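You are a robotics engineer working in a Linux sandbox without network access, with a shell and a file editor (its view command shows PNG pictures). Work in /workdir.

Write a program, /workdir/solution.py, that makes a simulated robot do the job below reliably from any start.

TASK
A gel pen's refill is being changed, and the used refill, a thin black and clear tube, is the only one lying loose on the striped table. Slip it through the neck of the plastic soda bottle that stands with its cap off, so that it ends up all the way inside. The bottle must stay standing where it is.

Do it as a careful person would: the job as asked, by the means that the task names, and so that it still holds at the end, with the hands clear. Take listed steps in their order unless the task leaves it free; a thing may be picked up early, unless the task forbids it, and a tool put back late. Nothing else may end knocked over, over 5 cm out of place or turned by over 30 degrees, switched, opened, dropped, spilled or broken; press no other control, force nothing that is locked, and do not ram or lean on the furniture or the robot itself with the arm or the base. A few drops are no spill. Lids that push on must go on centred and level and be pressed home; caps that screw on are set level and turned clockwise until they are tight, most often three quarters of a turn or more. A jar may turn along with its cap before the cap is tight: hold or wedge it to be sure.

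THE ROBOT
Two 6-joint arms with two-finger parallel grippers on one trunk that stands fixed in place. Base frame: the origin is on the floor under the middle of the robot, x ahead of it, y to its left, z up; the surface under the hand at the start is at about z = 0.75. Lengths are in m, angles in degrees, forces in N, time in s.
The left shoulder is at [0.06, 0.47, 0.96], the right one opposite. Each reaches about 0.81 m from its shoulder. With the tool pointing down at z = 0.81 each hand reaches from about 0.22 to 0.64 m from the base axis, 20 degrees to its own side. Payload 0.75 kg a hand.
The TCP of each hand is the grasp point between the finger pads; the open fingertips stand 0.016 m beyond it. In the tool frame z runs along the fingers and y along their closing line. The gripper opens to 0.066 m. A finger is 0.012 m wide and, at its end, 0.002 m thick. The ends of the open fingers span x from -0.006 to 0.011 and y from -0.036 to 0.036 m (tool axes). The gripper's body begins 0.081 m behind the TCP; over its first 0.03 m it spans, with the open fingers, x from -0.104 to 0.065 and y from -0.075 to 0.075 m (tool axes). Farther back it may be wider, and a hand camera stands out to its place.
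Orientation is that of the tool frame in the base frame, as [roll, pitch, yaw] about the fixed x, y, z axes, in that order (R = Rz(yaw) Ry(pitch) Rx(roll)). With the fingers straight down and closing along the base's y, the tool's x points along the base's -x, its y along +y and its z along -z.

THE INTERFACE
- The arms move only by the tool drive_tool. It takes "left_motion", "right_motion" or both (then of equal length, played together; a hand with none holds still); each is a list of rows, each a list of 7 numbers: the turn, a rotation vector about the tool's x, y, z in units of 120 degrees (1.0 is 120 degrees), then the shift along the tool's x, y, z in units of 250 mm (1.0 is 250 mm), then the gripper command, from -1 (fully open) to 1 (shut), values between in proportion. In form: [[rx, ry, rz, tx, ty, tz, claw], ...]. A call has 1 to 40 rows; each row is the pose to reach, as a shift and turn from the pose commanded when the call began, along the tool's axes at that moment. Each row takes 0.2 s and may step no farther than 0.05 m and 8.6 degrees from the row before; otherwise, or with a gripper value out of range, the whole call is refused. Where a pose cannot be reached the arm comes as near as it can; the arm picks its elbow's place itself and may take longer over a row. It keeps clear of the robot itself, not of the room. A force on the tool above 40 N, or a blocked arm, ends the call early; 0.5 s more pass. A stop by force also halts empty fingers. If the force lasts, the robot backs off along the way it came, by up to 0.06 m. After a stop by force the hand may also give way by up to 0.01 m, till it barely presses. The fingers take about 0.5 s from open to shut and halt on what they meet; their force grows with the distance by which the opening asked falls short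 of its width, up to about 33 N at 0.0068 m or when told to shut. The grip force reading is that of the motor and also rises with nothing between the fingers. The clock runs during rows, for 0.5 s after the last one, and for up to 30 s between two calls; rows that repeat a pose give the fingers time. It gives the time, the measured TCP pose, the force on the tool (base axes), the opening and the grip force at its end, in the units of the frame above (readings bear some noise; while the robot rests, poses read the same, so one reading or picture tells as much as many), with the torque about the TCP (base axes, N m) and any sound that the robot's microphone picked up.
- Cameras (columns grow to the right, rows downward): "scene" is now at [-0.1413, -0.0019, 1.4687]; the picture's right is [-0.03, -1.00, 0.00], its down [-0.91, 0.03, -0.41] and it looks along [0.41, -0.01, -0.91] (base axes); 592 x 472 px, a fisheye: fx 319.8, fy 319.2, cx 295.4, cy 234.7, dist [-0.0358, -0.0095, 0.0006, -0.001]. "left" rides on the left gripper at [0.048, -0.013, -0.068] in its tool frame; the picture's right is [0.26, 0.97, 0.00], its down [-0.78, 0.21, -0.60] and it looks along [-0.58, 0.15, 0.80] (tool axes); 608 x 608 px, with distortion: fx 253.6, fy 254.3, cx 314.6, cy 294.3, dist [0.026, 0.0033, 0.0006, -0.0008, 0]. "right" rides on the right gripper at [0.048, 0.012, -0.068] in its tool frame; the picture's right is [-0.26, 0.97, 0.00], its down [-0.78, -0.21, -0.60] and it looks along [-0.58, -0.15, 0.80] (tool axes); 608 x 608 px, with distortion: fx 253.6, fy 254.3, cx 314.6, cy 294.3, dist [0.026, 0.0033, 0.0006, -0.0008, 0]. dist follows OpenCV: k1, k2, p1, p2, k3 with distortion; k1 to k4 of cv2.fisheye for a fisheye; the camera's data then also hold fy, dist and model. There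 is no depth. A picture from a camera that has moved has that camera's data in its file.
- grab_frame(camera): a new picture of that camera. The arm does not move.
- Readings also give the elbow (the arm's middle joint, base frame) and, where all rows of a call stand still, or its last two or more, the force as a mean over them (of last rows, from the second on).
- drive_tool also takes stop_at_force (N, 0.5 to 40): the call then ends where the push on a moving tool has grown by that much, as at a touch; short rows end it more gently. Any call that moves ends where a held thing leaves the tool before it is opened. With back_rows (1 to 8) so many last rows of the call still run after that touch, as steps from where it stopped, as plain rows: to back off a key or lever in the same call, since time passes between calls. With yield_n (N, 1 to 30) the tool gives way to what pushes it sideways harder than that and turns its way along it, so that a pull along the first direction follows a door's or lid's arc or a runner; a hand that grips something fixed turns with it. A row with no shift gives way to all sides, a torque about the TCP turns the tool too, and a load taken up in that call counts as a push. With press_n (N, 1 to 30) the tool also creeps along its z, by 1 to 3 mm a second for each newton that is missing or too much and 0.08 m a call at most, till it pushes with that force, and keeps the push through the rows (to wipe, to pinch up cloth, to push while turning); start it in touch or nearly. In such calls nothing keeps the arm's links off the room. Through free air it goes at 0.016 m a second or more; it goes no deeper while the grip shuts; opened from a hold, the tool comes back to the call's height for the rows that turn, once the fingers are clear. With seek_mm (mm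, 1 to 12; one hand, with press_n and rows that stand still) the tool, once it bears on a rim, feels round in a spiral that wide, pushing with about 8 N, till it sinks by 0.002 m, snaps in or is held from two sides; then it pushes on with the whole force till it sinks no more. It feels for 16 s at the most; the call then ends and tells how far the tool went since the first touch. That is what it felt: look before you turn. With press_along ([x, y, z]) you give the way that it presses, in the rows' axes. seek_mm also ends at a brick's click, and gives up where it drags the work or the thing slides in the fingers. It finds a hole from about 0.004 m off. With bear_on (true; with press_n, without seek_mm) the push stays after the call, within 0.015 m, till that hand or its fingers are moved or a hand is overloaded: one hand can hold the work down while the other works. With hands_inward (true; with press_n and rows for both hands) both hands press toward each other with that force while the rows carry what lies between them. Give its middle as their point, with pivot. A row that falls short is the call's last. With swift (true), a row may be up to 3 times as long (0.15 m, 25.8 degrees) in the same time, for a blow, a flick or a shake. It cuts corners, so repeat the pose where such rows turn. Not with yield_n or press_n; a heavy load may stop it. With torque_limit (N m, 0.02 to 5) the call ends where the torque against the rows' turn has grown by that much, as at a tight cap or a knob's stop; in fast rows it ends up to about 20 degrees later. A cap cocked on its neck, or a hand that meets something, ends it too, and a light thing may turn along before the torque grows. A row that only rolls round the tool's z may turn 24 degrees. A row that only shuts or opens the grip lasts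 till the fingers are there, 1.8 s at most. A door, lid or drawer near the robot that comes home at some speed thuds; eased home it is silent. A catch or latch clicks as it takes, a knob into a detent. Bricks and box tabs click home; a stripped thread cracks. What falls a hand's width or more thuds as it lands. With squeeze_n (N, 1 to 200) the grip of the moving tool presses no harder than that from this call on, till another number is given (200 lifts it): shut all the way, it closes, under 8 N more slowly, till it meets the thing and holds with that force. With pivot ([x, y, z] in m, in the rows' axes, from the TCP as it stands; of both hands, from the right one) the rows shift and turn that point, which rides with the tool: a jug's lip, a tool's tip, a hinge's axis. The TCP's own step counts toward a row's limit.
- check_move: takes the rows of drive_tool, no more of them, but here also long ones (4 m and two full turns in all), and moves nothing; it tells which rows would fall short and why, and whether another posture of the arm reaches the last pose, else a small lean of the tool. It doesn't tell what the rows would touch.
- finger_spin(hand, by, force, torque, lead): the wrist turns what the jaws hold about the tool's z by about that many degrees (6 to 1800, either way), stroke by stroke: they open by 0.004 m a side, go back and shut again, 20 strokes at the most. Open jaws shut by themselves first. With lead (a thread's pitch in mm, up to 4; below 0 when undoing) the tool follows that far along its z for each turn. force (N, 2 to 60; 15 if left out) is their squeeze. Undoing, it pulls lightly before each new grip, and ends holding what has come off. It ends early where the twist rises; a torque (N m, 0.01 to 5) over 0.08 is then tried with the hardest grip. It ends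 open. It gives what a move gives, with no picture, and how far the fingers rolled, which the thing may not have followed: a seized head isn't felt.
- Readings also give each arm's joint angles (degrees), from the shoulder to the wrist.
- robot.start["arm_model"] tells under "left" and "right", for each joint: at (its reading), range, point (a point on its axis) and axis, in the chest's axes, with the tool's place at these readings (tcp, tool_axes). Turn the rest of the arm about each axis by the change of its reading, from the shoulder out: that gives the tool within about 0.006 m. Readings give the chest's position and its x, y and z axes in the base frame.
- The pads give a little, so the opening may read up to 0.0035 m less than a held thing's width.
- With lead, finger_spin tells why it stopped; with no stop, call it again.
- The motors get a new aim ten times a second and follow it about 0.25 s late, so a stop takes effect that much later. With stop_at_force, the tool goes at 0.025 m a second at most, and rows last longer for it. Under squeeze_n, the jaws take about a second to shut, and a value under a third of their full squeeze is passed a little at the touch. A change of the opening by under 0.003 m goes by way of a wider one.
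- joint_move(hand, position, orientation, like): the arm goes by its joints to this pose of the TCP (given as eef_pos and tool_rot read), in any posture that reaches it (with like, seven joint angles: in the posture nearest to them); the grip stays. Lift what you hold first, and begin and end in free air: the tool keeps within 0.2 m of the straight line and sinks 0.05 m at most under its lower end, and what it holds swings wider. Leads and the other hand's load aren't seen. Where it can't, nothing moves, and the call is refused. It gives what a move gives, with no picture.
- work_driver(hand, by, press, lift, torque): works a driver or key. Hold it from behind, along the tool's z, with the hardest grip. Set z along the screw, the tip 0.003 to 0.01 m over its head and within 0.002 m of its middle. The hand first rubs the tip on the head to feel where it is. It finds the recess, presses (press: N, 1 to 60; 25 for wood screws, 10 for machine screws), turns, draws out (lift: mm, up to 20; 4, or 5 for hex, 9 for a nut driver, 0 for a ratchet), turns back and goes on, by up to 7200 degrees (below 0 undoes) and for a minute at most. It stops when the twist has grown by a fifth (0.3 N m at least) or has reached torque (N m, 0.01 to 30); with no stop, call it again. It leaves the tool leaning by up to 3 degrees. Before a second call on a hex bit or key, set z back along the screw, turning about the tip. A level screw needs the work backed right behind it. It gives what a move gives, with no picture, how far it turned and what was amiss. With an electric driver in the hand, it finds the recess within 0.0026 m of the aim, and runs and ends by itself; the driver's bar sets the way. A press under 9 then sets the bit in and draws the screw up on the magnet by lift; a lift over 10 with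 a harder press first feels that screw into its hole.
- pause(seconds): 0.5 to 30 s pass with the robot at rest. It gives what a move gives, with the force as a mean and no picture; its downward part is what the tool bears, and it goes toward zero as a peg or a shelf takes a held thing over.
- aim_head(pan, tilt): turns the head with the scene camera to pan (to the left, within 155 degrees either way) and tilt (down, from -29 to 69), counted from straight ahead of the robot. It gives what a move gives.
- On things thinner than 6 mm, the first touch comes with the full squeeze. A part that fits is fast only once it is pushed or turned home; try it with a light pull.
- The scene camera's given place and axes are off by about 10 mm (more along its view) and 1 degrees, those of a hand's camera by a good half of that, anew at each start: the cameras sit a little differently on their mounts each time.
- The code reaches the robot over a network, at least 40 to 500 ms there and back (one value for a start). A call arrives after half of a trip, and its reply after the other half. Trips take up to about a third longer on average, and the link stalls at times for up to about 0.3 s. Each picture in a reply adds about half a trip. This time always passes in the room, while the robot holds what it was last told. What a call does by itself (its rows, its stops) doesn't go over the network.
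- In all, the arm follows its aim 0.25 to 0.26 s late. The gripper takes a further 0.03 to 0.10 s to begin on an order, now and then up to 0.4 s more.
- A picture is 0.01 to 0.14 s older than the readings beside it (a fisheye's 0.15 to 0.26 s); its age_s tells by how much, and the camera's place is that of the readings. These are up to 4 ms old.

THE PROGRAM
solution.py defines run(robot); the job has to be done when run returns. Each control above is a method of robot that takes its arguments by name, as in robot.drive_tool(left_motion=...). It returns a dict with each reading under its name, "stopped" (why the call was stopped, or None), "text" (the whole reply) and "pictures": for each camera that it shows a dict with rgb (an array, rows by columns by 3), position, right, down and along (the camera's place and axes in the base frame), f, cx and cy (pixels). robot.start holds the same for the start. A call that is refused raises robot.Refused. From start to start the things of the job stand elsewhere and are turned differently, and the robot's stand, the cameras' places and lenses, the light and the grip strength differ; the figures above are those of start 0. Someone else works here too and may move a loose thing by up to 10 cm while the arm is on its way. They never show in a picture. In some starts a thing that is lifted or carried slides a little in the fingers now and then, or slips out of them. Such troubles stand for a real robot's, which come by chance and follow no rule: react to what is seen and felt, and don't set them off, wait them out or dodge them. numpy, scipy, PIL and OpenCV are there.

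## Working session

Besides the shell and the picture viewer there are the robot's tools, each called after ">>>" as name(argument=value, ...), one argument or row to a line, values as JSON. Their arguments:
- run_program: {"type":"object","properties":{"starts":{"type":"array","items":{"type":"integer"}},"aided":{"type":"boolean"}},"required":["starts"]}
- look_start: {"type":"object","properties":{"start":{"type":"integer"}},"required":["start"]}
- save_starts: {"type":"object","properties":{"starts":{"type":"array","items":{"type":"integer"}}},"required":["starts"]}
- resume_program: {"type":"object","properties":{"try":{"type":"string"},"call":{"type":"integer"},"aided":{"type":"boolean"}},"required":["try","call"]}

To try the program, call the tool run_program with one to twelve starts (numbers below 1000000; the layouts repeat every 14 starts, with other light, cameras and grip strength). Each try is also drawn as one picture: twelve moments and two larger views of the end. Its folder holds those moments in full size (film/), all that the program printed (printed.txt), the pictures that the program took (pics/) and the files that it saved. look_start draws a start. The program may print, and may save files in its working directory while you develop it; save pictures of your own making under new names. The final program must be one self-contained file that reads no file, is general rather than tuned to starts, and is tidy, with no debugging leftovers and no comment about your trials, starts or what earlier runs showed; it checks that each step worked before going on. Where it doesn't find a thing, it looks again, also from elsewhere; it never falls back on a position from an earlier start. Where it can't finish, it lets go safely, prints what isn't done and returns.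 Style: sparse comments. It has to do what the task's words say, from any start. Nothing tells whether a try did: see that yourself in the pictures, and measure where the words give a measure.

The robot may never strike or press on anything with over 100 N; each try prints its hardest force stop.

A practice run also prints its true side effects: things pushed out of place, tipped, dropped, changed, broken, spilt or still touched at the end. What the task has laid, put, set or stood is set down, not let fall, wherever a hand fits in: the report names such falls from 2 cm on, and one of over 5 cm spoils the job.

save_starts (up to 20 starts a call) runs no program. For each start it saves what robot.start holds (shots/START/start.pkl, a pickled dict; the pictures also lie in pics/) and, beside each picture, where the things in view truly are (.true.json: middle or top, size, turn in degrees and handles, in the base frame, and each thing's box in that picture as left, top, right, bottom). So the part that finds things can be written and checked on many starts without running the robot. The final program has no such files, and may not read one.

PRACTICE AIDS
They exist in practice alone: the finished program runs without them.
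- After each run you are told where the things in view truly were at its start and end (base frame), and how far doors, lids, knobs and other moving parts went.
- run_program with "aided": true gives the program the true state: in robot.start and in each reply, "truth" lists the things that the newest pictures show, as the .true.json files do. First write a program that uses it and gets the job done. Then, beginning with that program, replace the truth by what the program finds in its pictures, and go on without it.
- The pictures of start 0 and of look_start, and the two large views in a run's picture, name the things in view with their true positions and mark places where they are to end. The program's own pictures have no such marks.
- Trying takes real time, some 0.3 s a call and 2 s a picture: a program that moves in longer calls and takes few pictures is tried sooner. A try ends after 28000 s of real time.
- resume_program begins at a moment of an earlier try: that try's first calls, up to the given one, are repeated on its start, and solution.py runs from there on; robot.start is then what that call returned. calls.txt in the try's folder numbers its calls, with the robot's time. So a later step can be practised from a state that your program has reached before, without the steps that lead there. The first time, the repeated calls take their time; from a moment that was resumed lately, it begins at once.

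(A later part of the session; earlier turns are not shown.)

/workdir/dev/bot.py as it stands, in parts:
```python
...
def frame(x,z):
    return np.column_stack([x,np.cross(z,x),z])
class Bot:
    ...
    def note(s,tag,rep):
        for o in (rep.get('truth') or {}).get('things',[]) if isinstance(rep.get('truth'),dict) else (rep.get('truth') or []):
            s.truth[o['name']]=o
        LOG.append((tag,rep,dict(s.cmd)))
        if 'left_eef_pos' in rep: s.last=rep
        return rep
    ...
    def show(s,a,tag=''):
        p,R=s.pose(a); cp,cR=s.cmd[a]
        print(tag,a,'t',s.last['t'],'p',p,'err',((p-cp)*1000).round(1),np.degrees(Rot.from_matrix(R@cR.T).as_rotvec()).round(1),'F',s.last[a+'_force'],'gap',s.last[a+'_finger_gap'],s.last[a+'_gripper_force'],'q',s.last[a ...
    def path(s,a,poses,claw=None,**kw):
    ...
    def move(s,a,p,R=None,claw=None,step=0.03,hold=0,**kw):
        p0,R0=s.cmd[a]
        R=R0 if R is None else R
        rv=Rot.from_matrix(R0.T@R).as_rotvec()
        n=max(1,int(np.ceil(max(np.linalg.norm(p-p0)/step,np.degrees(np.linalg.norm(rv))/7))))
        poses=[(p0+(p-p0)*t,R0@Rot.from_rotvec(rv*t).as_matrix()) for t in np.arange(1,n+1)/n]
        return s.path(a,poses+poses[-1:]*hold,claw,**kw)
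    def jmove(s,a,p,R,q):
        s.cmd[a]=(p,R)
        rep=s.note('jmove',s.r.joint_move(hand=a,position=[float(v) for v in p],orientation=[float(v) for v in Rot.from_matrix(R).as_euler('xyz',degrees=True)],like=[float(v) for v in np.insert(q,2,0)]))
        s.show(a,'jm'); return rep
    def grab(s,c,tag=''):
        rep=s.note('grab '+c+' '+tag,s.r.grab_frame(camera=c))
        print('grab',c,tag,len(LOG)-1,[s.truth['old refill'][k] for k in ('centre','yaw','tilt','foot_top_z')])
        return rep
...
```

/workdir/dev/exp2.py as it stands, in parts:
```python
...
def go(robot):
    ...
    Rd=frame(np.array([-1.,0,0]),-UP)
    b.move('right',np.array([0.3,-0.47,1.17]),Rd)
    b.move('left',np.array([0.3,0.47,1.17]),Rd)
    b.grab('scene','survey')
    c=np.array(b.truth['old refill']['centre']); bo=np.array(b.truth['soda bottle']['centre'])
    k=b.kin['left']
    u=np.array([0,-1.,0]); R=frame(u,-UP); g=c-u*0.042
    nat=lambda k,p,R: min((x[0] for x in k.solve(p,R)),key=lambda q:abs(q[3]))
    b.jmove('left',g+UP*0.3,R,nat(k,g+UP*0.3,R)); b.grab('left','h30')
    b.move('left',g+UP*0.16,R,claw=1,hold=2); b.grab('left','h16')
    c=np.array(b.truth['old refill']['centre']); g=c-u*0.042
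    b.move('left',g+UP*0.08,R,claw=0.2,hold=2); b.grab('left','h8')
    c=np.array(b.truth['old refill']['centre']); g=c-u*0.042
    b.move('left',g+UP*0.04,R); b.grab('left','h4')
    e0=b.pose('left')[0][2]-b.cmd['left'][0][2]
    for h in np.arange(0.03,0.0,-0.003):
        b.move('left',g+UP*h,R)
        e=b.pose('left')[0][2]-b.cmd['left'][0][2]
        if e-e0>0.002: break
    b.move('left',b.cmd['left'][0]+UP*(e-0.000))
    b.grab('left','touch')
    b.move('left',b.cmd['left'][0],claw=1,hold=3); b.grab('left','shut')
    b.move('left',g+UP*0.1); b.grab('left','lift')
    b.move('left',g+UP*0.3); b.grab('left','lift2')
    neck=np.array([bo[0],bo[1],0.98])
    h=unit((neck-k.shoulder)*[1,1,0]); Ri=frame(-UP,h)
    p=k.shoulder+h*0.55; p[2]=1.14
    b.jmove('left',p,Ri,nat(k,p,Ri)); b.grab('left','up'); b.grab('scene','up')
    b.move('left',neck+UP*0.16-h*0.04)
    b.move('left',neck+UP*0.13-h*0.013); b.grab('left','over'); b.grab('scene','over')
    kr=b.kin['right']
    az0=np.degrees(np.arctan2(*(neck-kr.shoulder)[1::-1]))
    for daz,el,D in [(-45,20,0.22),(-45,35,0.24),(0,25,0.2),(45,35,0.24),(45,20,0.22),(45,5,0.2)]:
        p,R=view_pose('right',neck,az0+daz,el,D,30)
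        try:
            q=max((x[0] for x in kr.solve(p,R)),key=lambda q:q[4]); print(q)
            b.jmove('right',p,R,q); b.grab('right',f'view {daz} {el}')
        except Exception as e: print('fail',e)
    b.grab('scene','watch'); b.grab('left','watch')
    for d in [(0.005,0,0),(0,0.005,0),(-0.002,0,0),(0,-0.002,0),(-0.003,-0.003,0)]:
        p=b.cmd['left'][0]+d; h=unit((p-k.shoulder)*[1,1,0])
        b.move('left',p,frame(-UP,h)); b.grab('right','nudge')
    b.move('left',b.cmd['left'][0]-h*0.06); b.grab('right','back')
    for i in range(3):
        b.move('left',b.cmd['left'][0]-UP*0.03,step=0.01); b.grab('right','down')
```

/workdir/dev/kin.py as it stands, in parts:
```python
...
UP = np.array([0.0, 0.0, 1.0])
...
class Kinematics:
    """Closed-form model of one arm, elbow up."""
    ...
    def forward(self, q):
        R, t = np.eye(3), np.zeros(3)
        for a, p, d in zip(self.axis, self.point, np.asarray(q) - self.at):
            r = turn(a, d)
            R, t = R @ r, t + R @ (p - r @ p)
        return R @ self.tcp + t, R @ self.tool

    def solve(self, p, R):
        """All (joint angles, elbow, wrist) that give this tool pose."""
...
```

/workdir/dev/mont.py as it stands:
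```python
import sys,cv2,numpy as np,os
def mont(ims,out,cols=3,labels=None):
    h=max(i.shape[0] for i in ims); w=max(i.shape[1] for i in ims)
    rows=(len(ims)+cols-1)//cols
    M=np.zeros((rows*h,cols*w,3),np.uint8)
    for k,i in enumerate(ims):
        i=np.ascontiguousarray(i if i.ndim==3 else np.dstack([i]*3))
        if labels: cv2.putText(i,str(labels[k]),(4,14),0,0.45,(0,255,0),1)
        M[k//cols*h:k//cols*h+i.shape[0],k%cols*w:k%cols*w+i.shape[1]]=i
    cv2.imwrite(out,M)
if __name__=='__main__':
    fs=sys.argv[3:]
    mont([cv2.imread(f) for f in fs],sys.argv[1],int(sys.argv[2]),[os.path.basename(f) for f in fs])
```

View /workdir/view/a.png

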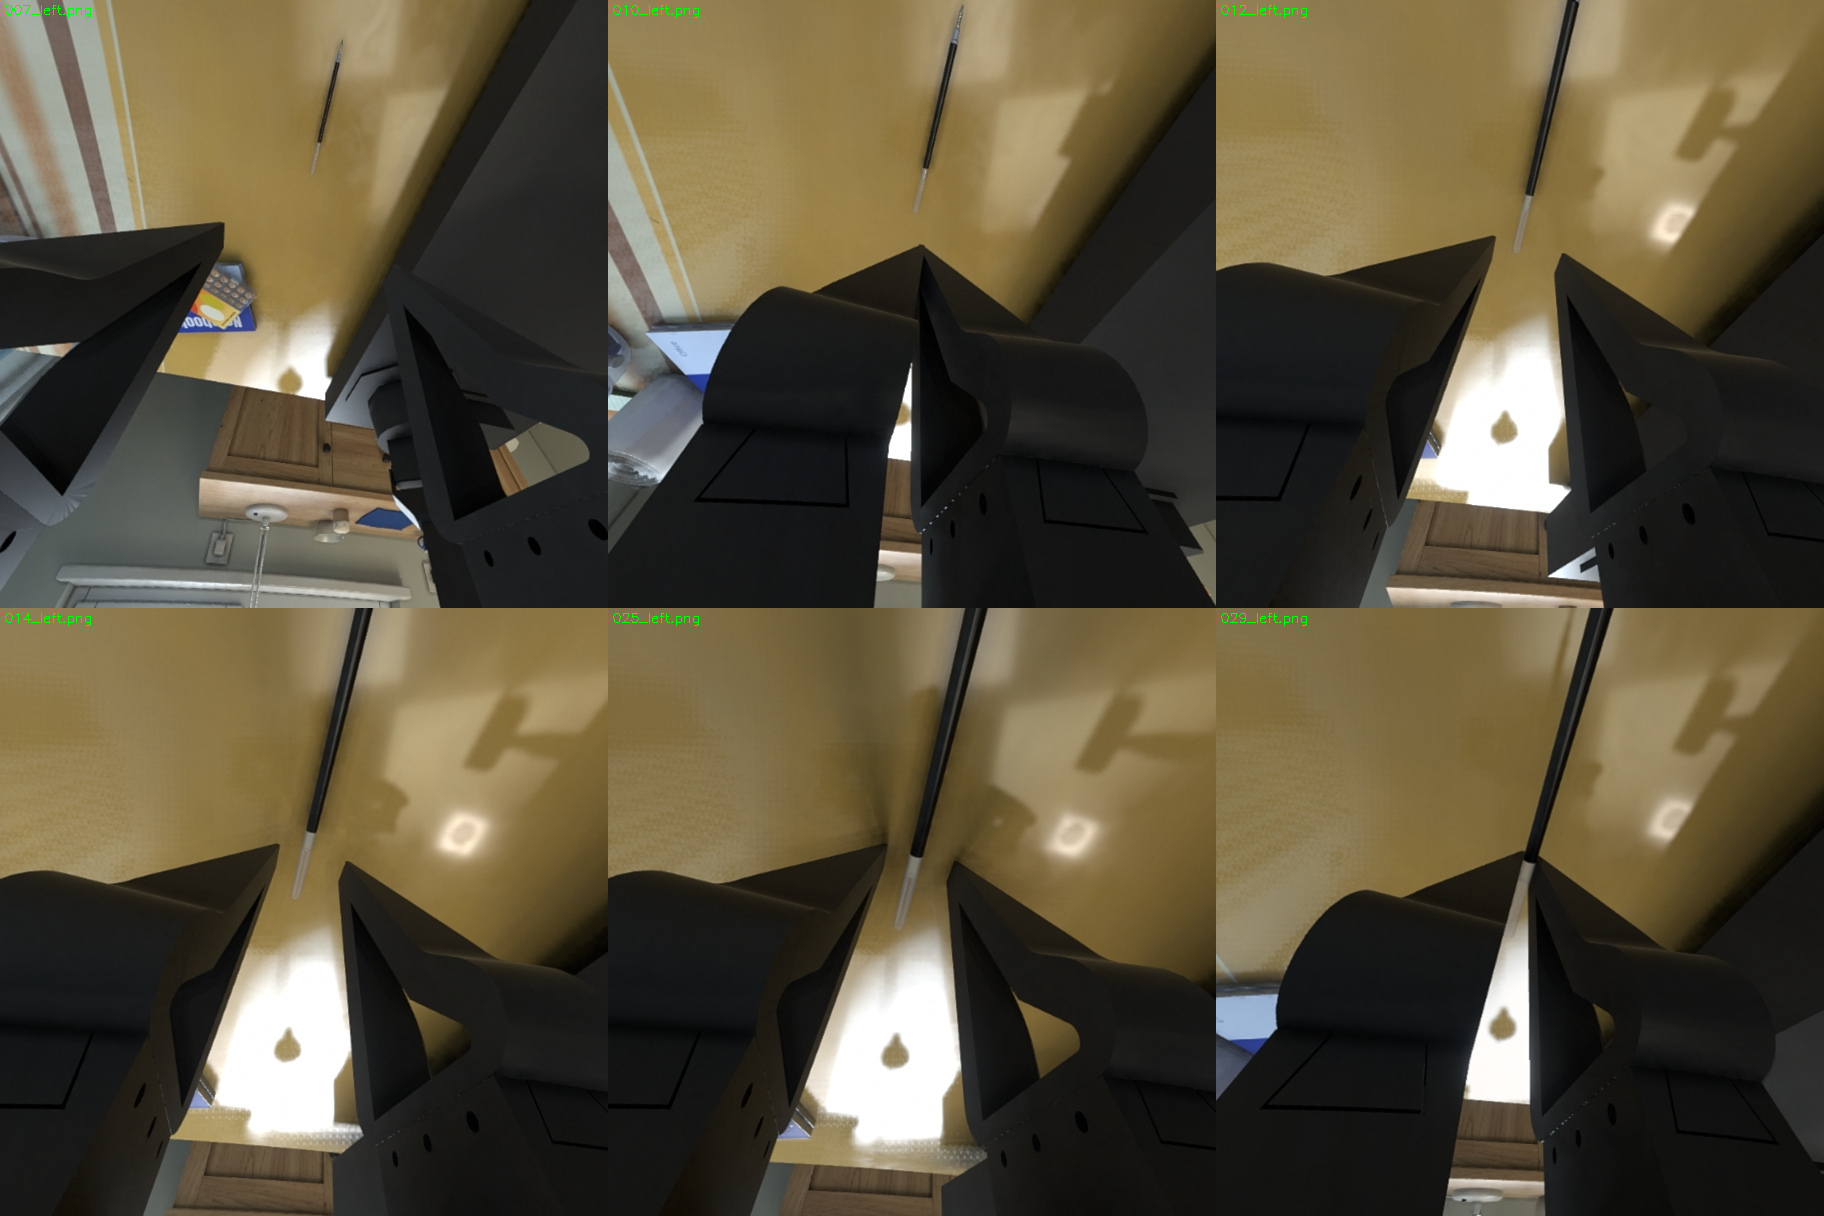

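```bash
cd /workdir/dev; python3 - <<'EOF'
s=open('bot.py').read()
s=s.replace("    def grab(s,c","""    def q(s,a):
        return np.delete(np.array(s.last[a+'_joint angles']),2)
    def jpath(s,a,q1,claw=None):
        k=s.kin[a]; qm=s.q(a)
        c=[x[0] for x in k.solve(*s.cmd[a])]
        q0=min(c,key=lambda q:np.abs(q-qm).sum()) if c else qm
        n=2
        while True:
            P=[s.cmd[a]]+[k.forward(q0+(q1-q0)*t) for t in np.arange(1,n+1)/n]
            if all(np.linalg.norm(x[0]-y[0])<0.04 and Rot.from_matrix(x[1].T@y[1]).magnitude()<np.radians(8) for x,y in zip(P,P[1:])): break
            n+=1
        return s.path(a,P[1:],claw)
    def grab(s,c""")
open('bot.py','w').write(s)
s=open('exp2.py').read()
s=s.replace("b.jmove('left',g+UP*0.3,R,nat(k,g+UP*0.3,R)); b.grab('left','h30')\n    b.move('left',g+UP*0.16,R,claw=1,hold=2)","b.jmove('left',g+UP*0.16,R,nat(k,g+UP*0.16,R)); b.grab('left','h16o')\n    b.move('left',g+UP*0.16,R,claw=1,hold=2)")
s=s.replace("b.move('left',b.cmd['left'][0]+UP*(e-0.000))","b.move('left',b.cmd['left'][0]+UP*(e+0.002)); b.move('left',b.cmd['left'][0]+UP*(0.002))")
s=s.replace("b.move('left',g+UP*0.3); b.grab('left','lift2')","""b.note('pause',robot.pause(seconds=2)); b.show('left','pause')
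    b.move('left',g+UP*0.1,hold=5); b.move('left',g+UP*0.09); b.move('left',g+UP*0.07); b.move('left',g+UP*0.08);b.move('left',g+UP*0.1)
    print(robot.check_move(left_motion=[[0,0,0,0,0,0,1]])['text'])""")
s=s.replace("b.jmove('left',p,Ri,nat(k,p,Ri)); b.grab('left','up')","""p1=k.shoulder+h*0.42; p1[2]=1.03; R1=frame(-h,-UP)
    b.jpath('left',nat(k,p1,R1))
    q=nat(k,p,Ri); print(q); q[[3,5]]=0
    b.jpath('left',q); b.grab('left','up')""")
s=s.replace("b.move('left',neck+UP*0.16-h*0.04)\n    b.move('left',neck+UP*0.13-h*0.013)","b.move('left',neck+UP*0.18-h*0.05)\n    b.move('left',neck+UP*0.15-h*0.013)")
s=s.replace("b.jmove('right',p,R,q)","b.jpath('right',q)")
open('exp2.py','w').write(s)
EOF
cat kin.py bot.py exp2.py > ../solution.py
```

```text
(no output)
```

>>> run_program(
  starts=[5,2],
  aided=true,
)

```text
start 5: the program ran to its end; ended at 95 s after 71 calls; force stops 1, the hardest at 40 N; side effects: pen refill is still touched; pen refill does not stay where it was left; picture: runs/004_start5/film.png
truly, at the start (base frame, m): old refill middle [0.431, 0.036, 0.752], turned 0.0 degrees; soda bottle middle [0.463, -0.203, 0.865], turned 3.0 degrees
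truly, at the end (base frame, m): old refill middle [0.418, -0.16, 1.006], turned -89.0 degrees; soda bottle middle [0.463, -0.203, 0.865], turned 3.0 degrees; scribble pad middle [0.545, -0.5, 0.754], turned -98.0 degrees; bottle cap middle [0.6, -0.33, 0.758], turned -90.0 degrees; gel pen middle [0.602, -0.079, 0.755], turned 164.0 degrees; pen cap middle [0.731, -0.112, 0.755], turned 0.0 degrees; nose cone middle [0.7, 0.0, 0.759], turned -90.0 degrees
truly, parts that move: case lid turns from 0 (shut) to 170 (open) degrees: -0 at the start, -0 to -0 on the way, -0 at the end; upper notebook cover turns from 0 (shut) to 178 (open) degrees: -0 at the start, -0 to -0 on the way, -0 at the end; lower notebook cover turns from 0 (shut) to 178 (open) degrees: -0 at the start, -0 to -0 on the way, -0 at the end

 right t 73.3 p [ 0.451  -0.4303  1.021 ] err [  11.  -113.7   23.2] [-4.9 12.8 -5.9] F [14.4, -4.2, 1.2] gap 0.0657 0.0 q [-16.1, 8.0, 0.0, 100.3, 47.7, 83.6, -93.9] None
grab right view 45 5 50 [[0.455, -0.21, 1.08], -86.0, 173, [1.016, 1.144]]
grab scene watch 51 [[0.455, -0.21, 1.08], -86.0, 173, [1.016, 1.144]]
grab left watch 52 [[0.455, -0.21, 1.08], -86.0, 173, [1.016, 1.144]]
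 left t 76.7 p [ 0.4625 -0.1888  1.1283] err [ 1.2  3.  -1.7] [ 1.1 -0.5  0.3] F [-16.6, 27.2, -4.7] gap 0.0035 32.7 q [58.6, 52.6, 0.0, 30.6, -0.4, 7.5, -0.7] None
grab right nudge 54 [[0.456, -0.209, 1.089], -86.0, 174, [1.025, 1.153]]
 left t 78.8 p [ 0.4655 -0.1886  1.1064] err [  4.2  -1.8 -23.6] [2.4 0.5 0.3] F [14.9, -24.7, 3.1] gap 0.0035 32.6 q [58.4, 52.7, 0.0, 33.5, -1.4, 6.2, 0.5] None
grab right nudge 56 [[0.458, -0.208, 1.064], -86.0, 172, [1.0, 1.128]]
 left t 80.8 p [ 0.4663 -0.1883  1.1037] err [  7.   -1.5 -26.3] [2.7 0.5 0.5] F [14.5, -27.0, 3.5] gap 0.0035 33.1 q [58.4, 52.6, 0.0, 34.0, -2.7, 6.0, 1.7] None
grab right nudge 58 [[0.458, -0.208, 1.064], -86.0, 172, [1.0, 1.128]]
 left t 82.9 p [ 0.4664 -0.1876  1.1101] err [  7.1   1.2 -19.9] [2.2 0.4 0.9] F [-7.3, 13.9, -6.7] gap 0.0035 33.1 q [58.4, 52.5, 0.0, 33.3, -3.9, 6.4, 3.1] None
grab right nudge 60 [[0.459, -0.207, 1.072], -86.0, 173, [1.008, 1.136]]
 left t 84.8 p [ 0.4634 -0.189   1.1161] err [  7.1   2.8 -13.9] [1.9 0.  0.8] F [1.0, 0.3, -0.8] gap 0.0035 33.0 q [58.6, 52.5, 0.0, 32.4, -2.5, 6.7, 1.5] None
grab right nudge 62 [[0.456, -0.209, 1.076], -86.0, 173, [1.012, 1.14]]
 left t 87.0 p [ 0.4325 -0.1436  1.1014] err [  7.   -3.2 -28.6] [3.  0.5 0.6] F [14.5, -20.6, -0.5] gap 0.0035 33.2 q [58.9, 35.8, 0.0, 65.2, 3.2, -8.2, -4.2] None
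grab right back 64 [[0.42, -0.165, 1.06], -89.0, 172, [0.996, 1.124]]
 left t 89.6 p [ 0.4294 -0.1395  1.0879] err [  3.9   0.9 -12.1] [ 2.  -0.1  0.6] F [6.8, -12.1, 2.3] gap 0.0035 33.7 q [58.9, 35.6, 0.0, 69.0, 1.8, -12.9, -2.8] None
grab right down 66 [[0.42, -0.161, 1.048], -88.0, 173, [0.984, 1.112]]
 left t 92.0 p [ 0.4274 -0.1369  1.0745] err [1.9 3.5 4.5] [ 0.7 -0.8  0.5] F [0.0, -2.9, 5.8] gap 0.0035 33.3 q [58.9, 36.0, 0.0, 72.0, 0.9, -17.7, -2.0] None
grab right down 68 [[0.418, -0.159, 1.035], -89.0, 174, [0.971, 1.099]]
 left t 94.5 p [ 0.4285 -0.1371  1.046 ] err [3.  3.3 6. ] [ 0.7 -0.7  0.5] F [-0.2, -2.6, 5.8] gap 0.0035 33.0 q [58.8, 38.2, 0.0, 73.8, 0.6, -21.7, -1.6] None
grab right down 70 [[0.418, -0.16, 1.006], -89.0, 174, [0.942, 1.07]]

start 2: the program ran to its end; ended at 74 s after 73 calls; force stops 0; side effects: pen refill is still touched; pen refill does not stay where it was left; picture: runs/004_start2/film.png
truly, at the start (base frame, m): old refill middle [0.381, 0.136, 0.752], turned 0.0 degrees; soda bottle middle [0.311, -0.163, 0.865], turned 172.0 degrees
truly, at the end (base frame, m): old refill middle [0.282, -0.108, 1.002], turned -112.0 degrees; soda bottle middle [0.311, -0.163, 0.865], turned 172.0 degrees; scribble pad middle [0.495, -0.4, 0.754], turned -98.0 degrees; bottle cap middle [0.55, -0.23, 0.758], turned -90.0 degrees; gel pen middle [0.552, 0.021, 0.755], turned 164.0 degrees
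truly, parts that move: case lid turns from 0 (shut) to 170 (open) degrees: -0 at the start, -0 to -0 on the way, -0 at the end; upper notebook cover turns from 0 (shut) to 178 (open) degrees: -0 at the start, -0 to -0 on the way, -0 at the end; lower notebook cover turns from 0 (shut) to 178 (open) degrees: -0 at the start, -0 to -0 on the way, -0 at the end
0.3227 -0.279   1.0045] err [ 0.2 -0.5  6.8] [ 0.2 -0.8  0.9] F [1.8, 0.5, 7.1] gap 0.0662 0.1 q [5.7, -7.6, 0.0, 126.8, 58.6, 73.9, -115.8] None
grab right view 45 5 52 [[0.304, -0.163, 1.085], -113.0, 179, [1.021, 1.149]]
grab scene watch 53 [[0.305, -0.163, 1.085], -113.0, 179, [1.021, 1.149]]
grab left watch 54 [[0.305, -0.163, 1.085], -113.0, 179, [1.021, 1.149]]
 left t 61.9 p [ 0.3102 -0.1498  1.1205] err [-1.   1.1 -9.5] [ 1.   0.3 -0. ] F [-6.5, 17.7, -3.6] gap 0.0035 33.2 q [68.0, 24.9, 0.0, 81.2, -0.1, -15.0, -0.1] None
grab right nudge 56 [[0.309, -0.162, 1.086], -112.0, 179, [1.022, 1.15]]
 left t 63.1 p [ 0.3105 -0.149   1.1166] err [ -0.7  -3.1 -13.4] [ 1.4  0.5 -0.2] F [1.2, -7.1, 4.5] gap 0.0035 33.6 q [68.0, 24.9, 0.0, 81.6, 0.0, -15.0, -0.2] None
grab right nudge 58 [[0.309, -0.161, 1.082], -112.0, 179, [1.018, 1.146]]
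 left t 64.2 p [ 0.3107 -0.1484  1.1142] err [  1.5  -2.5 -15.8] [1.6 0.6 0.1] F [4.6, -6.7, 3.8] gap 0.0035 33.2 q [68.0, 24.9, 0.0, 81.9, 0.3, -15.1, -0.3] None
grab right nudge 60 [[0.309, -0.161, 1.08], -112.0, 179, [1.016, 1.144]]
 left t 65.4 p [ 0.3104 -0.1485  1.114 ] err [  1.2  -0.6 -16. ] [1.6 0.6 0.2] F [0.1, 4.1, 0.9] gap 0.0035 32.7 q [68.0, 24.9, 0.0, 81.9, 0.9, -15.1, -1.0] None
grab right nudge 62 [[0.309, -0.161, 1.08], -112.0, 179, [1.016, 1.144]]
 left t 66.6 p [ 0.3077 -0.1506  1.1193] err [  1.5   0.3 -10.7] [1.1 0.5 0.2] F [-6.6, 16.7, -2.8] gap 0.0035 33.7 q [68.3, 24.9, 0.0, 81.3, 0.5, -14.9, -0.4] None
grab right nudge 64 [[0.306, -0.163, 1.085], -112.0, 179, [1.021, 1.149]]
 left t 68.0 p [ 0.2872 -0.103   1.1023] err [  3.1  -7.9 -27.7] [2.8 1.1 0.1] F [7.4, -15.3, -2.0] gap 0.0035 33.0 q [68.4, 16.3, 0.0, 96.9, 0.5, -20.1, -0.5] None
grab right back 66 [[0.285, -0.114, 1.067], -112.0, 178, [1.003, 1.131]]
 left t 69.8 p [ 0.2843 -0.0965  1.095 ] err [ 0.2 -1.4 -5. ] [1.  0.4 0.1] F [0.3, -3.3, 5.9] gap 0.0035 33.2 q [68.4, 16.1, 0.0, 100.2, 0.3, -25.2, -0.3] None
grab right down 68 [[0.282, -0.109, 1.06], -112.0, 179, [0.996, 1.124]]
 left t 71.6 p [ 0.2843 -0.0958  1.0659] err [ 0.2 -0.7 -4.1] [0.7 0.3 0.1] F [-0.5, -2.2, 6.9] gap 0.0035 33.8 q [68.4, 18.7, 0.0, 102.6, 0.3, -30.5, -0.3] None
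grab right down 70 [[0.282, -0.109, 1.031], -112.0, 179, [0.967, 1.095]]
 left t 73.4 p [ 0.2843 -0.0947  1.0368] err [ 0.2  0.4 -3.2] [0.8 0.3 0.2] F [0.4, -1.9, 6.4] gap 0.0035 33.2 q [68.4, 21.6, 0.0, 104.6, 0.3, -35.4, -0.3] None
grab right down 72 [[0.282, -0.108, 1.002], -112.0, 179, [0.938, 1.067]]
```

```bash
cd /workdir/runs; cut -c1-330 004_start5/printed.txt | sed -n '14,62p'; cd 004_start2/pics; ls *.png | tr '\n' ' '; python3 /workdir/dev/mont.py /workdir/view/a.png 3 $(ls *right.png | sed -n '2,7p')
```

```text
 left t 21.2 p [0.4316 0.0785 0.774 ] err [ 0.6  0.5 -2. ] [ 0.2  0.3 -0.1] F [1.5, -0.6, 5.0] gap 0.0261 0.1 q [46.5, 50.8, 0.0, 64.7, 0.1, 64.8, 136.3] None
 left t 22.5 p [0.4316 0.0784 0.7717] err [ 0.6  0.4 -1.3] [ 0.1  0.2 -0.1] F [2.5, -2.2, 4.2] gap 0.0261 0.0 q [46.5, 51.0, 0.0, 64.9, 0.1, 64.3, 136.3] None
 left t 23.6 p [0.4315 0.0785 0.7699] err [ 0.5  0.5 -0.1] [ 0.1  0.2 -0.1] F [2.0, -1.6, 8.4] gap 0.0261 0.1 q [46.5, 51.2, 0.0, 65.0, 0.1, 64.1, 136.3] None
 left t 24.8 p [0.4316 0.0786 0.7698] err [ 0.6  0.6 -2.1] [ 0.1  0.1 -0.1] F [10.9, -12.0, 9.5] gap 0.0261 0.3 q [46.5, 51.1, 0.0, 65.0, 0.1, 63.9, 136.2] None
 left t 26.0 p [0.4315 0.0786 0.7698] err [ 0.5  0.6 -4.1] [ 0.   0.1 -0.1] F [10.9, -11.8, 6.6] gap 0.0261 0.0 q [46.5, 51.1, 0.0, 65.1, 0.1, 63.9, 136.2] None
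grab left touch 20 [[0.431, 0.036, 0.752], 0.0, 90, [0.749, 0.756]]
 left t 28.7 p [0.4308 0.0792 0.7697] err [-0.2  1.2 -4.2] [ 0.2  0.3 -0.2] F [-1.8, 1.2, 3.8] gap 0.0036 32.4 q [46.5, 51.1, 0.0, 65.1, 0.1, 64.1, 136.2] None
grab left shut 22 [[0.428, 0.037, 0.753], -5.0, 89, [0.749, 0.757]]
 left t 31.0 p [0.4264 0.0848 0.8187] err [ -4.6   6.8 -33.3] [ 2.5  2.4 -0. ] F [0.9, -0.5, -7.8] gap 0.0036 32.9 q [46.4, 47.4, 0.0, 62.2, 0.1, 73.8, 136.2] None
grab left lift 24 [[0.424, 0.043, 0.801], -2.0, 91, [0.796, 0.806]]
pause left t 34.7 p [0.4268 0.0842 0.8209] err [ -4.2   6.2 -31.1] [ 2.4  2.4 -0. ] F [2.1, -3.3, -7.2] gap 0.0036 33.4 q [46.4, 47.3, 0.0, 62.1, 0.1, 74.0, 136.2] None
 left t 36.9 p [0.427 0.084 0.822] err [ -4.   6. -30.] [ 2.3  2.3 -0.1] F [3.9, -3.5, -6.7] gap 0.0036 33.1 q [46.4, 47.2, 0.0, 62.0, 0.1, 74.0, 136.2] None
 left t 38.1 p [0.429  0.082  0.8223] err [ -2.    4.  -19.7] [ 1.7  1.7 -0.1] F [10.1, -10.7, -1.1] gap 0.0036 33.2 q [46.4, 47.2, 0.0, 62.0, 0.1, 73.2, 136.2] None
 left t 39.3 p [0.4317 0.0786 0.8177] err [ 0.7  0.6 -4.3] [ 0.5  0.6 -0.1] F [2.0, -2.4, 4.4] gap 0.0036 33.3 q [46.4, 47.2, 0.0, 62.9, 0.1, 70.6, 136.2] None
 left t 40.6 p [0.4302 0.0807 0.8173] err [ -0.8   2.7 -14.7] [ 1.   1.1 -0.1] F [-1.6, -0.6, -1.3] gap 0.0036 33.1 q [46.4, 47.2, 0.0, 63.0, 0.1, 71.3, 136.2] None
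 left t 41.8 p [0.4255 0.086  0.8198] err [ -5.5   8.  -32.2] [ 2.6  2.5 -0. ] F [0.3, -0.5, -8.6] gap 0.0036 33.2 q [46.4, 47.1, 0.0, 62.6, 0.1, 73.8, 136.2] None
every row is in reach
 left t 47.1 p [0.2798 0.1074 1.0126] err [  3.9  -2.1 -17.4] [1.9 1.1 0.7] F [10.3, -16.4, 2.0] gap 0.0036 33.3 q [58.8, 14.5, 0.0, 80.0, 0.1, 87.8, 0.3] None
[ 59.0811   2.7213 110.1567   0.0184 -22.8307  -0.061 ]
 left t 50.6 p [ 0.3463 -0.0075  1.1164] err [  3.7  -5.5 -23.6] [2.8 1.6 0.1] F [10.4, -13.3, -1.1] gap 0.0036 32.9 q [59.1, 4.9, 0.0, 109.9, 0.2, -21.6, -0.3] None
grab left up 33 [[0.333, -0.03, 1.079], -113.0, 173, [1.015, 1.143]]
grab scene up 34 [[0.336, -0.028, 1.079], -112.0, 173, [1.015, 1.143]]
 left t 54.5 p [ 0.4331 -0.1596  1.1487] err [ -4.2   0.5 -11.3] [ 1.2  0.6 -0.3] F [-15.0, 18.0, -4.1] gap 0.0035 32.3 q [59.3, 38.2, 0.0, 52.9, 6.6, 0.3, -6.7] None
 left t 55.9 p [ 0.4575 -0.1914  1.1179] err [  1.2   0.4 -12.1] [1.2 0.8 0.3] F [-14.0, 26.5, -5.1] gap 0.0035 32.6 q [59.0, 52.0, 0.0, 33.2, -1.6, 6.3, 1.7] None
grab left over 37 [[0.449, -0.213, 1.078], -86.0, 174, [1.014, 1.142]]
grab scene over 38 [[0.45, -0.213, 1.079], -85.0, 174, [1.015, 1.143]]
[ 64.2009   0.4317 103.5281 -41.4003  70.1771  88.1656]
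 right t 60.5 p [ 0.3726 -0.2757  1.062 ] err [ 33.3 -97.8  28. ] [-6.  11.5 -6.7] F [-1.3, -1.7, -7.0] gap 0.0657 0.1 q [48.0, -4.2, 0.0, 100.3, -31.5, 79.6, 67.7] stopped in row 11 (left hand): the force on the tool passed its limit at 40 N (the readings are from after the stop) (hand on the other arm); the commanded pose is n
grab right view -45 20 40 [[0.456, -0.209, 1.078], -85.0, 173, [1.015, 1.142]]
[ 57.2438   1.4283  88.7544 -23.446   81.0273  70.5627]
 right t 62.5 p [ 0.3813 -0.2745  1.1105] err [ 40.2 -96.2  34.2] [-5.  10.5 -6.4] F [-9.0, -7.4, -8.3] gap 0.0657 0.1 q [40.5, 1.3, 0.0, 80.7, -17.6, 95.4, 54.7] None
grab right view -45 35 42 [[0.456, -0.209, 1.079], -85.0, 173, [1.015, 1.143]]
[ 33.5375 -16.252  118.6784   0.0069  42.627   -0.0509]
 right t 65.9 p [ 0.4019 -0.361   1.0682] err [  24.7 -101.1   31.8] [-5.5 12.3 -6.6] F [12.4, 4.9, 5.6] gap 0.0657 0.1 q [14.4, -13.5, 0.0, 105.7, 6.3, 67.1, -13.4] None
grab right view 0 25 44 [[0.455, -0.21, 1.079], -85.0, 173, [1.015, 1.143]]
[  9.8305   1.4277  88.7552  23.4565  81.0265 -70.6598]
 right t 69.1 p [ 0.4592 -0.4323  1.1063] err [  20.9 -107.5   30. ] [-4.9 11.2 -6.9] F [-15.2, 1.8, -8.7] gap 0.0657 0.0 q [-4.0, 10.9, 0.0, 69.3, 19.7, 103.6, -69.5] None
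grab right view 45 35 46 [[0.455, -0.21, 1.08], -86.0, 173, [1.016, 1.144]]
[  2.8734   0.4311 103.5289  41.4121  70.176  -88.2644]
 right t 71.2 p [ 0.4563 -0.4387  1.0566] err [  18.4 -112.    22.6] [-4.9 13.2 -6.2] F [16.7, -4.6, 3.8] gap 0.0657 0.1 q [-11.4, 8.6, 0.0, 86.2, 33.0, 91.8, -80.5] None
grab right view 45 20 48 [[0.455, -0.21, 1.08], -86.0, 173, [1.016, 1.144]]
[  -1.1214    4.5656  113.6459   61.5471   66.3677 -108.9115]
 right t 73.3 p [ 0.451  -0.4303  1.021 ] err [  11.  -113.7   23.2] [-4.9 12.8 -5.9] F [14.4, -4.2, 1.2] gap 0.0657 0.0 q [-16.1, 8.0, 0.0, 100.3, 47.7, 83.6, -93.9] None
grab right view 45 5 50 [[0.455, -0.21, 1.08], -86.0, 173, [1.016, 1.144]]
grab scene watch 51 [[0.455, -0.21, 1.08], -86.0, 173, [1.016, 1.144]]
grab left watch 52 [[0.455, -0.21, 1.08], -86.0, 173, [1.016, 1.144]]
 left t 76.7 p [ 0.4625 -0.1888  1.1283] err [ 1.2  3.  -1.7] [ 1.1 -0.5  0.3] F [-16.6, 27.2, -4.7] gap 0.0035 32.7 q [58.6, 52.6, 0.0, 30.6, -0.4, 7.5, -0.7] None
grab right nudge 54 [[0.456, -0.209, 1.089], -86.0, 174, [1.025, 1.153]]
 left t 78.8 p [ 0.4655 -0.1886  1.1064] err [  4.2  -1.8 -23.6] [2.4 0.5 0.3] F [14.9, -24.7, 3.1] gap 0.0035 32.6 q [58.4, 52.7, 0.0, 33.5, -1.4, 6.2, 0.5] None
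000_left.png 000_right.png 000_scene.png 005_scene.png 007_left.png 009_left.png 012_left.png 014_left.png 026_left.png 028_left.png 030_left.png 043_left.png 044_scene.png 047_left.png 048_scene.png 050_right.png 052_right.png 055_right.png 057_right.png 059_right.png 062_right.png 063_scene.png 064_left.png 066_right.png 068_right.png 070_right.png 072_right.png 075_right.png 077_right.png 079_right.png 082_right.png 084_right.png 
```

View /workdir/view/a.png

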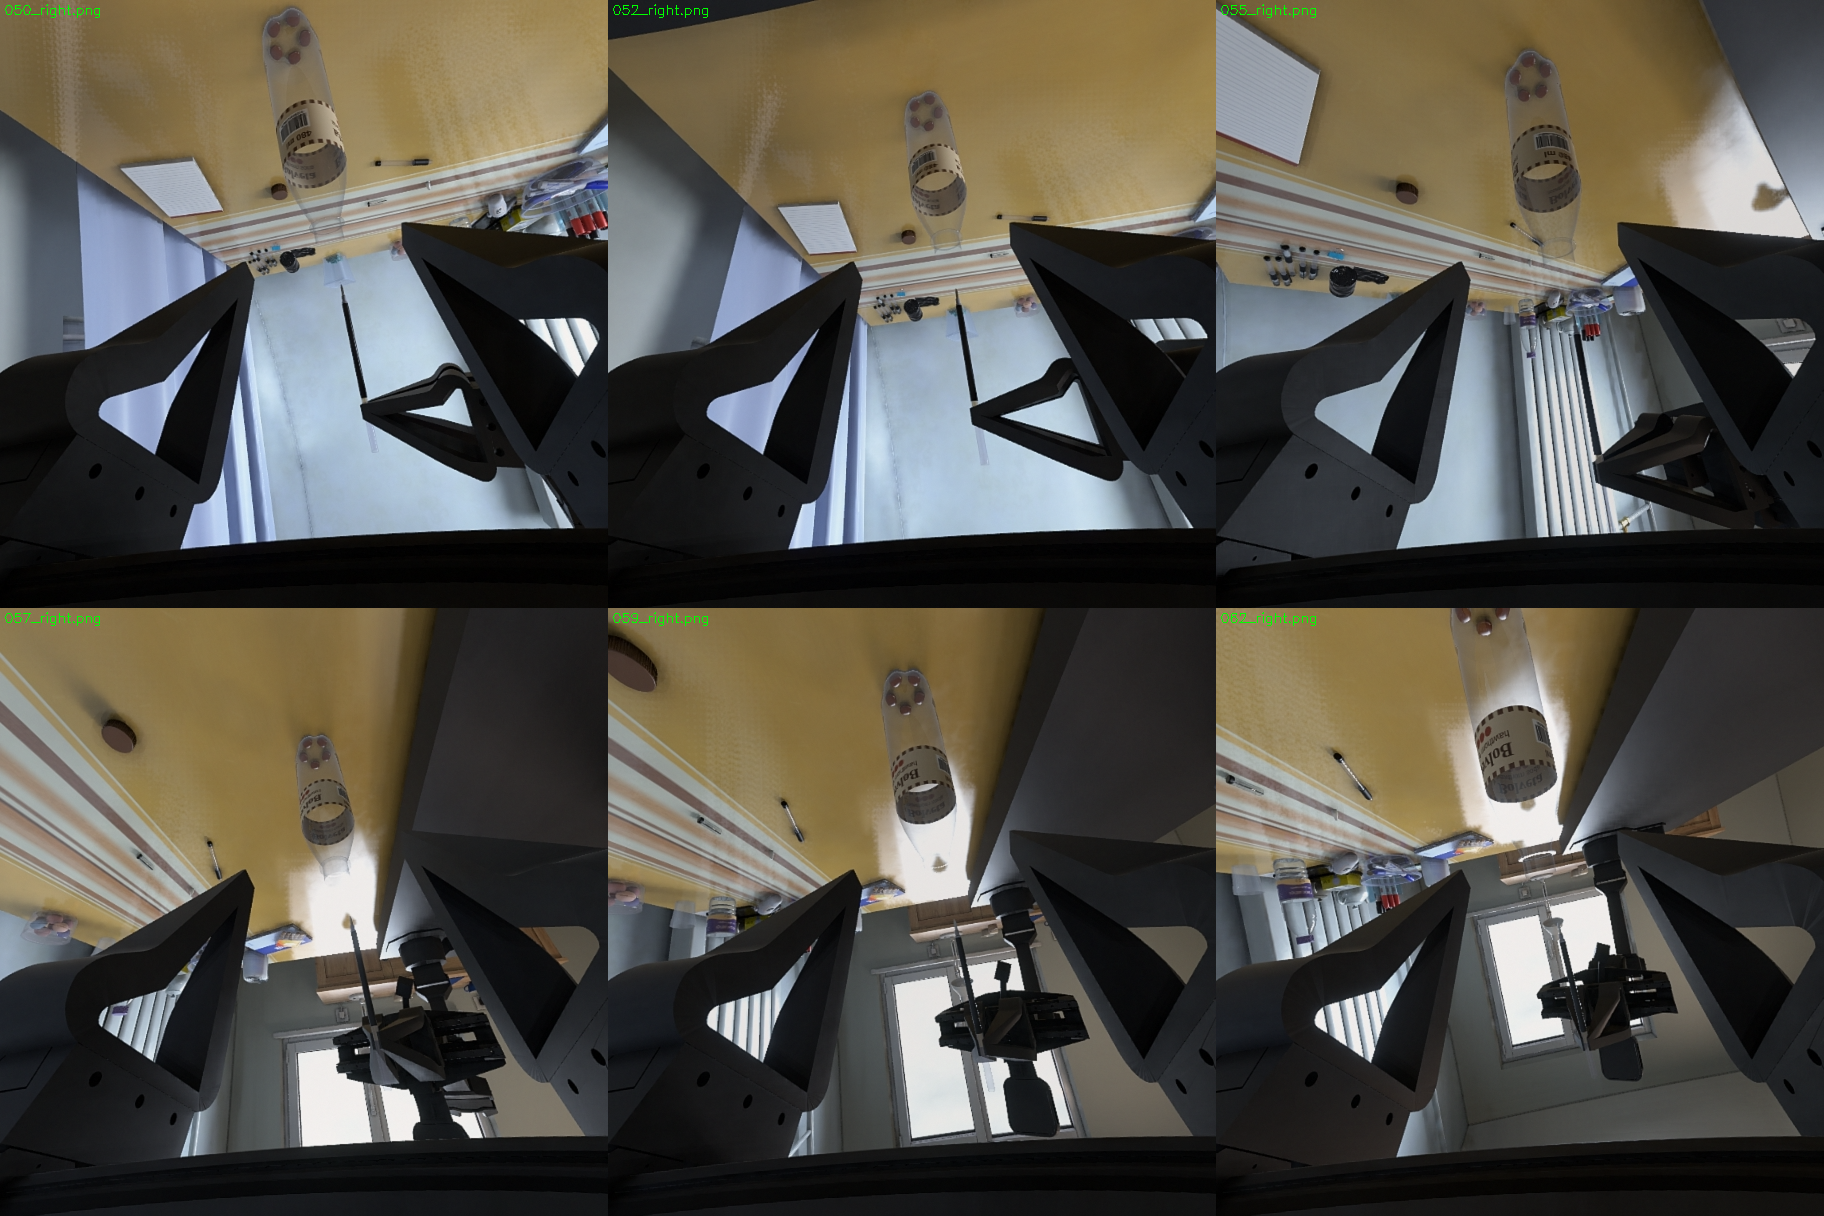

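```bash
cd /workdir/dev; cat > t2.py <<'EOF'
from kin import *
import pickle,sys
np.set_printoptions(precision=1,suppress=True,linewidth=200)
L=pickle.load(open(sys.argv[1],'rb')); a=sys.argv[2]
k=Kinematics(L[0][1],a); prev=None
for tag,rep,cmd in L:
    if a+'_joint angles' not in rep: continue
    q=np.delete(rep[a+'_joint angles'],2)
    if prev is not None and np.abs(prev-q).max()<0.15: continue
    c=min([x[0] for x in k.solve(*cmd[a])],key=lambda c:np.abs(c-q).sum())
    print(tag[:5],rep['t'],'dq',(q-(q if prev is None else prev))[[0,1,2,4]],'cmd-meas',(c-q)[[0,1,2,4]],rep[a+'_finger_gap'],(k.forward(q)[0]-rep[a+'_eef_pos'])*1000)
    prev=q
EOF
python3 t2.py ../runs/004_start2/log.pkl left;python3 t2.py ../runs/004_start2/log.pkl right
```

```text
start 0.0 dq [0. 0. 0. 0.] cmd-meas [ 0.  0. -0. -0.] 0.0661 [0.1 0.3 0.2]
drive 7.7 dq [-60.4 -37.7  46.1  -8.4] cmd-meas [ 0.5 -0.7  0.2 -0.1] 0.0661 [-0.2  0.2  0.4]
jmove 10.5 dq [ 42.6  37.6   4.7 -42.6] cmd-meas [ 0.2 -0.2  0.  -0.2] 0.0661 [ 0.3  0.1 -0.1]
drive 12.7 dq [ 0.1  0.   0.4 -0.5] cmd-meas [ 0.1 -0.2 -0.4  0.3] 0.0 [ 0.  -0.2  0.4]
drive 14.7 dq [  0.    6.9   5.4 -12.2] cmd-meas [ 0.1  0.1 -0.2 -0.2] 0.0262 [-0.3  0.2  0.2]
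drive 16.1 dq [ 0.1  4.8  1.  -5.8] cmd-meas [-0.  -0.2  0.1 -0.3] 0.0262 [-0.   0.1  0.3]
drive 17.2 dq [ 0.   1.2  0.2 -1.5] cmd-meas [-0.  -0.1  0.1 -0.2] 0.0262 [0.3 0.  0.6]
drive 18.1 dq [ 0.   0.4  0.1 -0.3] cmd-meas [-0.  -0.1  0.  -0.3] 0.0262 [-0.1  0.1  0.4]
drive 19.0 dq [ 0.   0.5  0.  -0.4] cmd-meas [-0.  -0.3  0.  -0.3] 0.0262 [ 0.   0.3 -0.2]
drive 19.9 dq [ 0.   0.3  0.1 -0.5] cmd-meas [-0.  -0.2 -0.  -0.2] 0.0262 [-0.3 -0.  -0. ]
drive 20.8 dq [ 0.   0.4  0.  -0.6] cmd-meas [-0.  -0.2 -0.  -0. ] 0.0262 [ 0.3 -0.1  0.5]
drive 21.7 dq [ 0.   0.4  0.  -0.3] cmd-meas [-0.  -0.2  0.  -0.1] 0.0262 [ 0.5  0.  -0.2]
drive 26.3 dq [ 0.  -0.1  0.1  0.1] cmd-meas [-0.  -0.4 -0.1  0.1] 0.0038 [-0.3 -0.2  0.4]
drive 27.9 dq [ 0.  -7.3 -2.2 11.9] cmd-meas [-0.  -2.6 -0.5  0.2] 0.0035 [-0.2 -0.2 -0.1]
pause 30.9 dq [ 0.  -0.1 -0.2  0.2] cmd-meas [-0.  -2.5 -0.3  0. ] 0.0035 [-0.1 -0.2 -0.5]
drive 33.6 dq [ 0.  -0.1 -0.1 -1. ] cmd-meas [-0.  -1.4  0.3 -0.5] 0.0035 [-0.1 -0.4  0.1]
drive 34.5 dq [ 0.   1.1  0.7 -2.8] cmd-meas [-0.  -0.3  0.5 -0.7] 0.0035 [-0.1  0.   0.1]
drive 35.4 dq [0.  0.  0.1 0.6] cmd-meas [-0.  -1.4  0.   0.2] 0.0035 [ 0.1 -0.2  0.4]
drive 36.3 dq [ 0.  -1.  -0.2  2.8] cmd-meas [-0.  -2.5 -0.8  0.4] 0.0035 [0.1 0.1 0.2]
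drive 41.2 dq [ 25.8 -12.9 -16.8  29.5] cmd-meas [ 0.3 -2.1 -0.8  0.3] 0.0035 [ 0.1 -0.  -0.4]
drive 44.4 dq [   0.3   -9.1   29.2 -109.7] cmd-meas [-0.  -2.1 -0.2 -0.7] 0.0035 [-0.7  0.  -0.2]
drive 46.3 dq [  0.   11.  -21.2   8.4] cmd-meas [-0.   0.1 -1.3 -0. ] 0.0035 [ 0.5  0.4 -0.2]
drive 47.4 dq [ 0.   8.5 -7.  -1. ] cmd-meas [-0.   0.1 -1.5 -0.3] 0.0035 [ 0.2  0.  -0.4]
drive 51.2 dq [ 0.   0.2 -0.4 -0.1] cmd-meas [-0.  -0.1 -1.1 -0.2] 0.0035 [0.4 0.2 0.6]
drive 60.0 dq [ 0.   0.2 -0.2 -0.1] cmd-meas [-0.  -0.3 -0.9 -0.1] 0.0035 [ 0.5 -0.1 -0.2]
drive 61.9 dq [-0.4  0.1 -0.3  0. ] cmd-meas [-0.  -0.  -1.2  0.2] 0.0035 [-0.   0.3 -0.3]
drive 63.1 dq [0.  0.  0.4 0. ] cmd-meas [-0.2 -0.9 -0.2 -0.4] 0.0035 [-0.5  0.1  0.2]
drive 64.2 dq [ 0.   0.   0.3 -0.1] cmd-meas [-0.  -1.1 -0.2 -0.4] 0.0035 [-0.6  0.   0.4]
drive 65.4 dq [0. 0. 0. 0.] cmd-meas [ 0.  -0.7 -0.8 -0.2] 0.0035 [0.2 0.3 0.5]
drive 66.6 dq [ 0.3  0.  -0.6  0.2] cmd-meas [ 0.1 -0.4 -0.7 -0.2] 0.0035 [-0.3  0.1 -0.3]
drive 68.0 dq [ 0.1 -8.6 15.6 -5.2] cmd-meas [-0.  -2.7  0.6 -0.9] 0.0035 [0.3 0.1 0.1]
drive 69.8 dq [ 0.  -0.2  3.3 -5.1] cmd-meas [-0.  -0.3  0.2 -0.9] 0.0035 [0.3 0.5 0.1]
drive 71.6 dq [ 0.   2.6  2.4 -5.3] cmd-meas [-0.  -0.2  0.1 -0.7] 0.0035 [0.2 0.2 0.7]
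drive 73.4 dq [ 0.   2.9  2.  -4.9] cmd-meas [-0.   0.  -0.1 -0.7] 0.0035 [-0.1  0.1  0.4]
start 0.0 dq [0. 0. 0. 0.] cmd-meas [-0.1 -0.   0.  -0.1] 0.0662 [-0.2  0.1 -0. ]
head 1.3 dq [ 0.   0.   0.3 -0.2] cmd-meas [-0.1 -0.  -0.3  0.1] 0.0662 [-0.1  0.4 -0.2]
drive 4.4 dq [-60.7 -33.3  39.1  -5.8] cmd-meas [ 1.  -0.9  0.3 -0.2] 0.0662 [-0.   0.4 -0.1]
drive 7.7 dq [-0.3 -0.1  0.2 -0.1] cmd-meas [ 1.3 -0.8  0.1 -0.1] 0.0662 [-0.3  0.1 -0.1]
drive 18.1 dq [-0.1 -0.2  0.2  0. ] cmd-meas [ 1.4 -0.6 -0.1 -0.1] 0.0662 [-0.6  0.2 -0. ]
drive 32.8 dq [ 0.  -0.2  0.   0. ] cmd-meas [ 1.4 -0.4 -0.1 -0.1] 0.0662 [-0.6  0.1  0.2]
drive 51.2 dq [ 92.1   4.6  29.8 -35.4] cmd-meas [-0.3  1.1  0.  -0.4] 0.0662 [-0.5 -0.1 -0.1]
drive 52.5 dq [ -8.7   0.1 -11.5   6.4] cmd-meas [-0.6  0.5 -1.6  0.7] 0.0662 [ 0.3  0.  -0.1]
drive 54.9 dq [-30.9 -19.7  25.5 -34.9] cmd-meas [-0.4 -0.5  0.1 -0.1] 0.0662 [-0.4  0.3 -0.4]
drive 57.3 dq [-31.3  19.3 -26.2  35.1] cmd-meas [ 0.2  0.9 -0.9  0.5] 0.0662 [-0.1  0.1  0.1]
drive 58.7 dq [-8.9  0.7 11.8 -6.5] cmd-meas [ 0.   0.7  0.4 -0.5] 0.0662 [-0.5  0.1  0.1]
drive 60.0 dq [-5.2  5.8  9.3 -1.7] cmd-meas [ 0.2  0.5  0.9 -1. ] 0.0662 [0.2 0.  0.1]
drive 61.9 dq [-0.2  0.1  0.4 -0.1] cmd-meas [ 0.4  0.4  0.5 -0.9] 0.0662 [-0.1 -0.3 -0. ]
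drive 66.6 dq [0.  0.1 0.2 0. ] cmd-meas [ 0.4  0.3  0.3 -0.9] 0.0662 [-0.7  0.2 -0.2]
```

```bash
cd /workdir; python3 - <<'EOF'
import sys; sys.path.insert(0,'dev')
from mont import *
P='runs/004_start2/pics/'
def crop(f,x,y,w,h,s): return cv2.resize(cv2.imread(P+f)[y:y+h,x:x+w],None,fx=s,fy=s,interpolation=cv2.INTER_CUBIC)
mont([crop('050_right.png',250,0,130,330,3.4),crop('055_right.png',270,30,130,330,3.4),crop('059_right.png',250,40,130,330,3.4),crop('048_scene.png',330,130,100,220,4.4)],'view/a.png',4)
EOF
```

```text
(no output)
```

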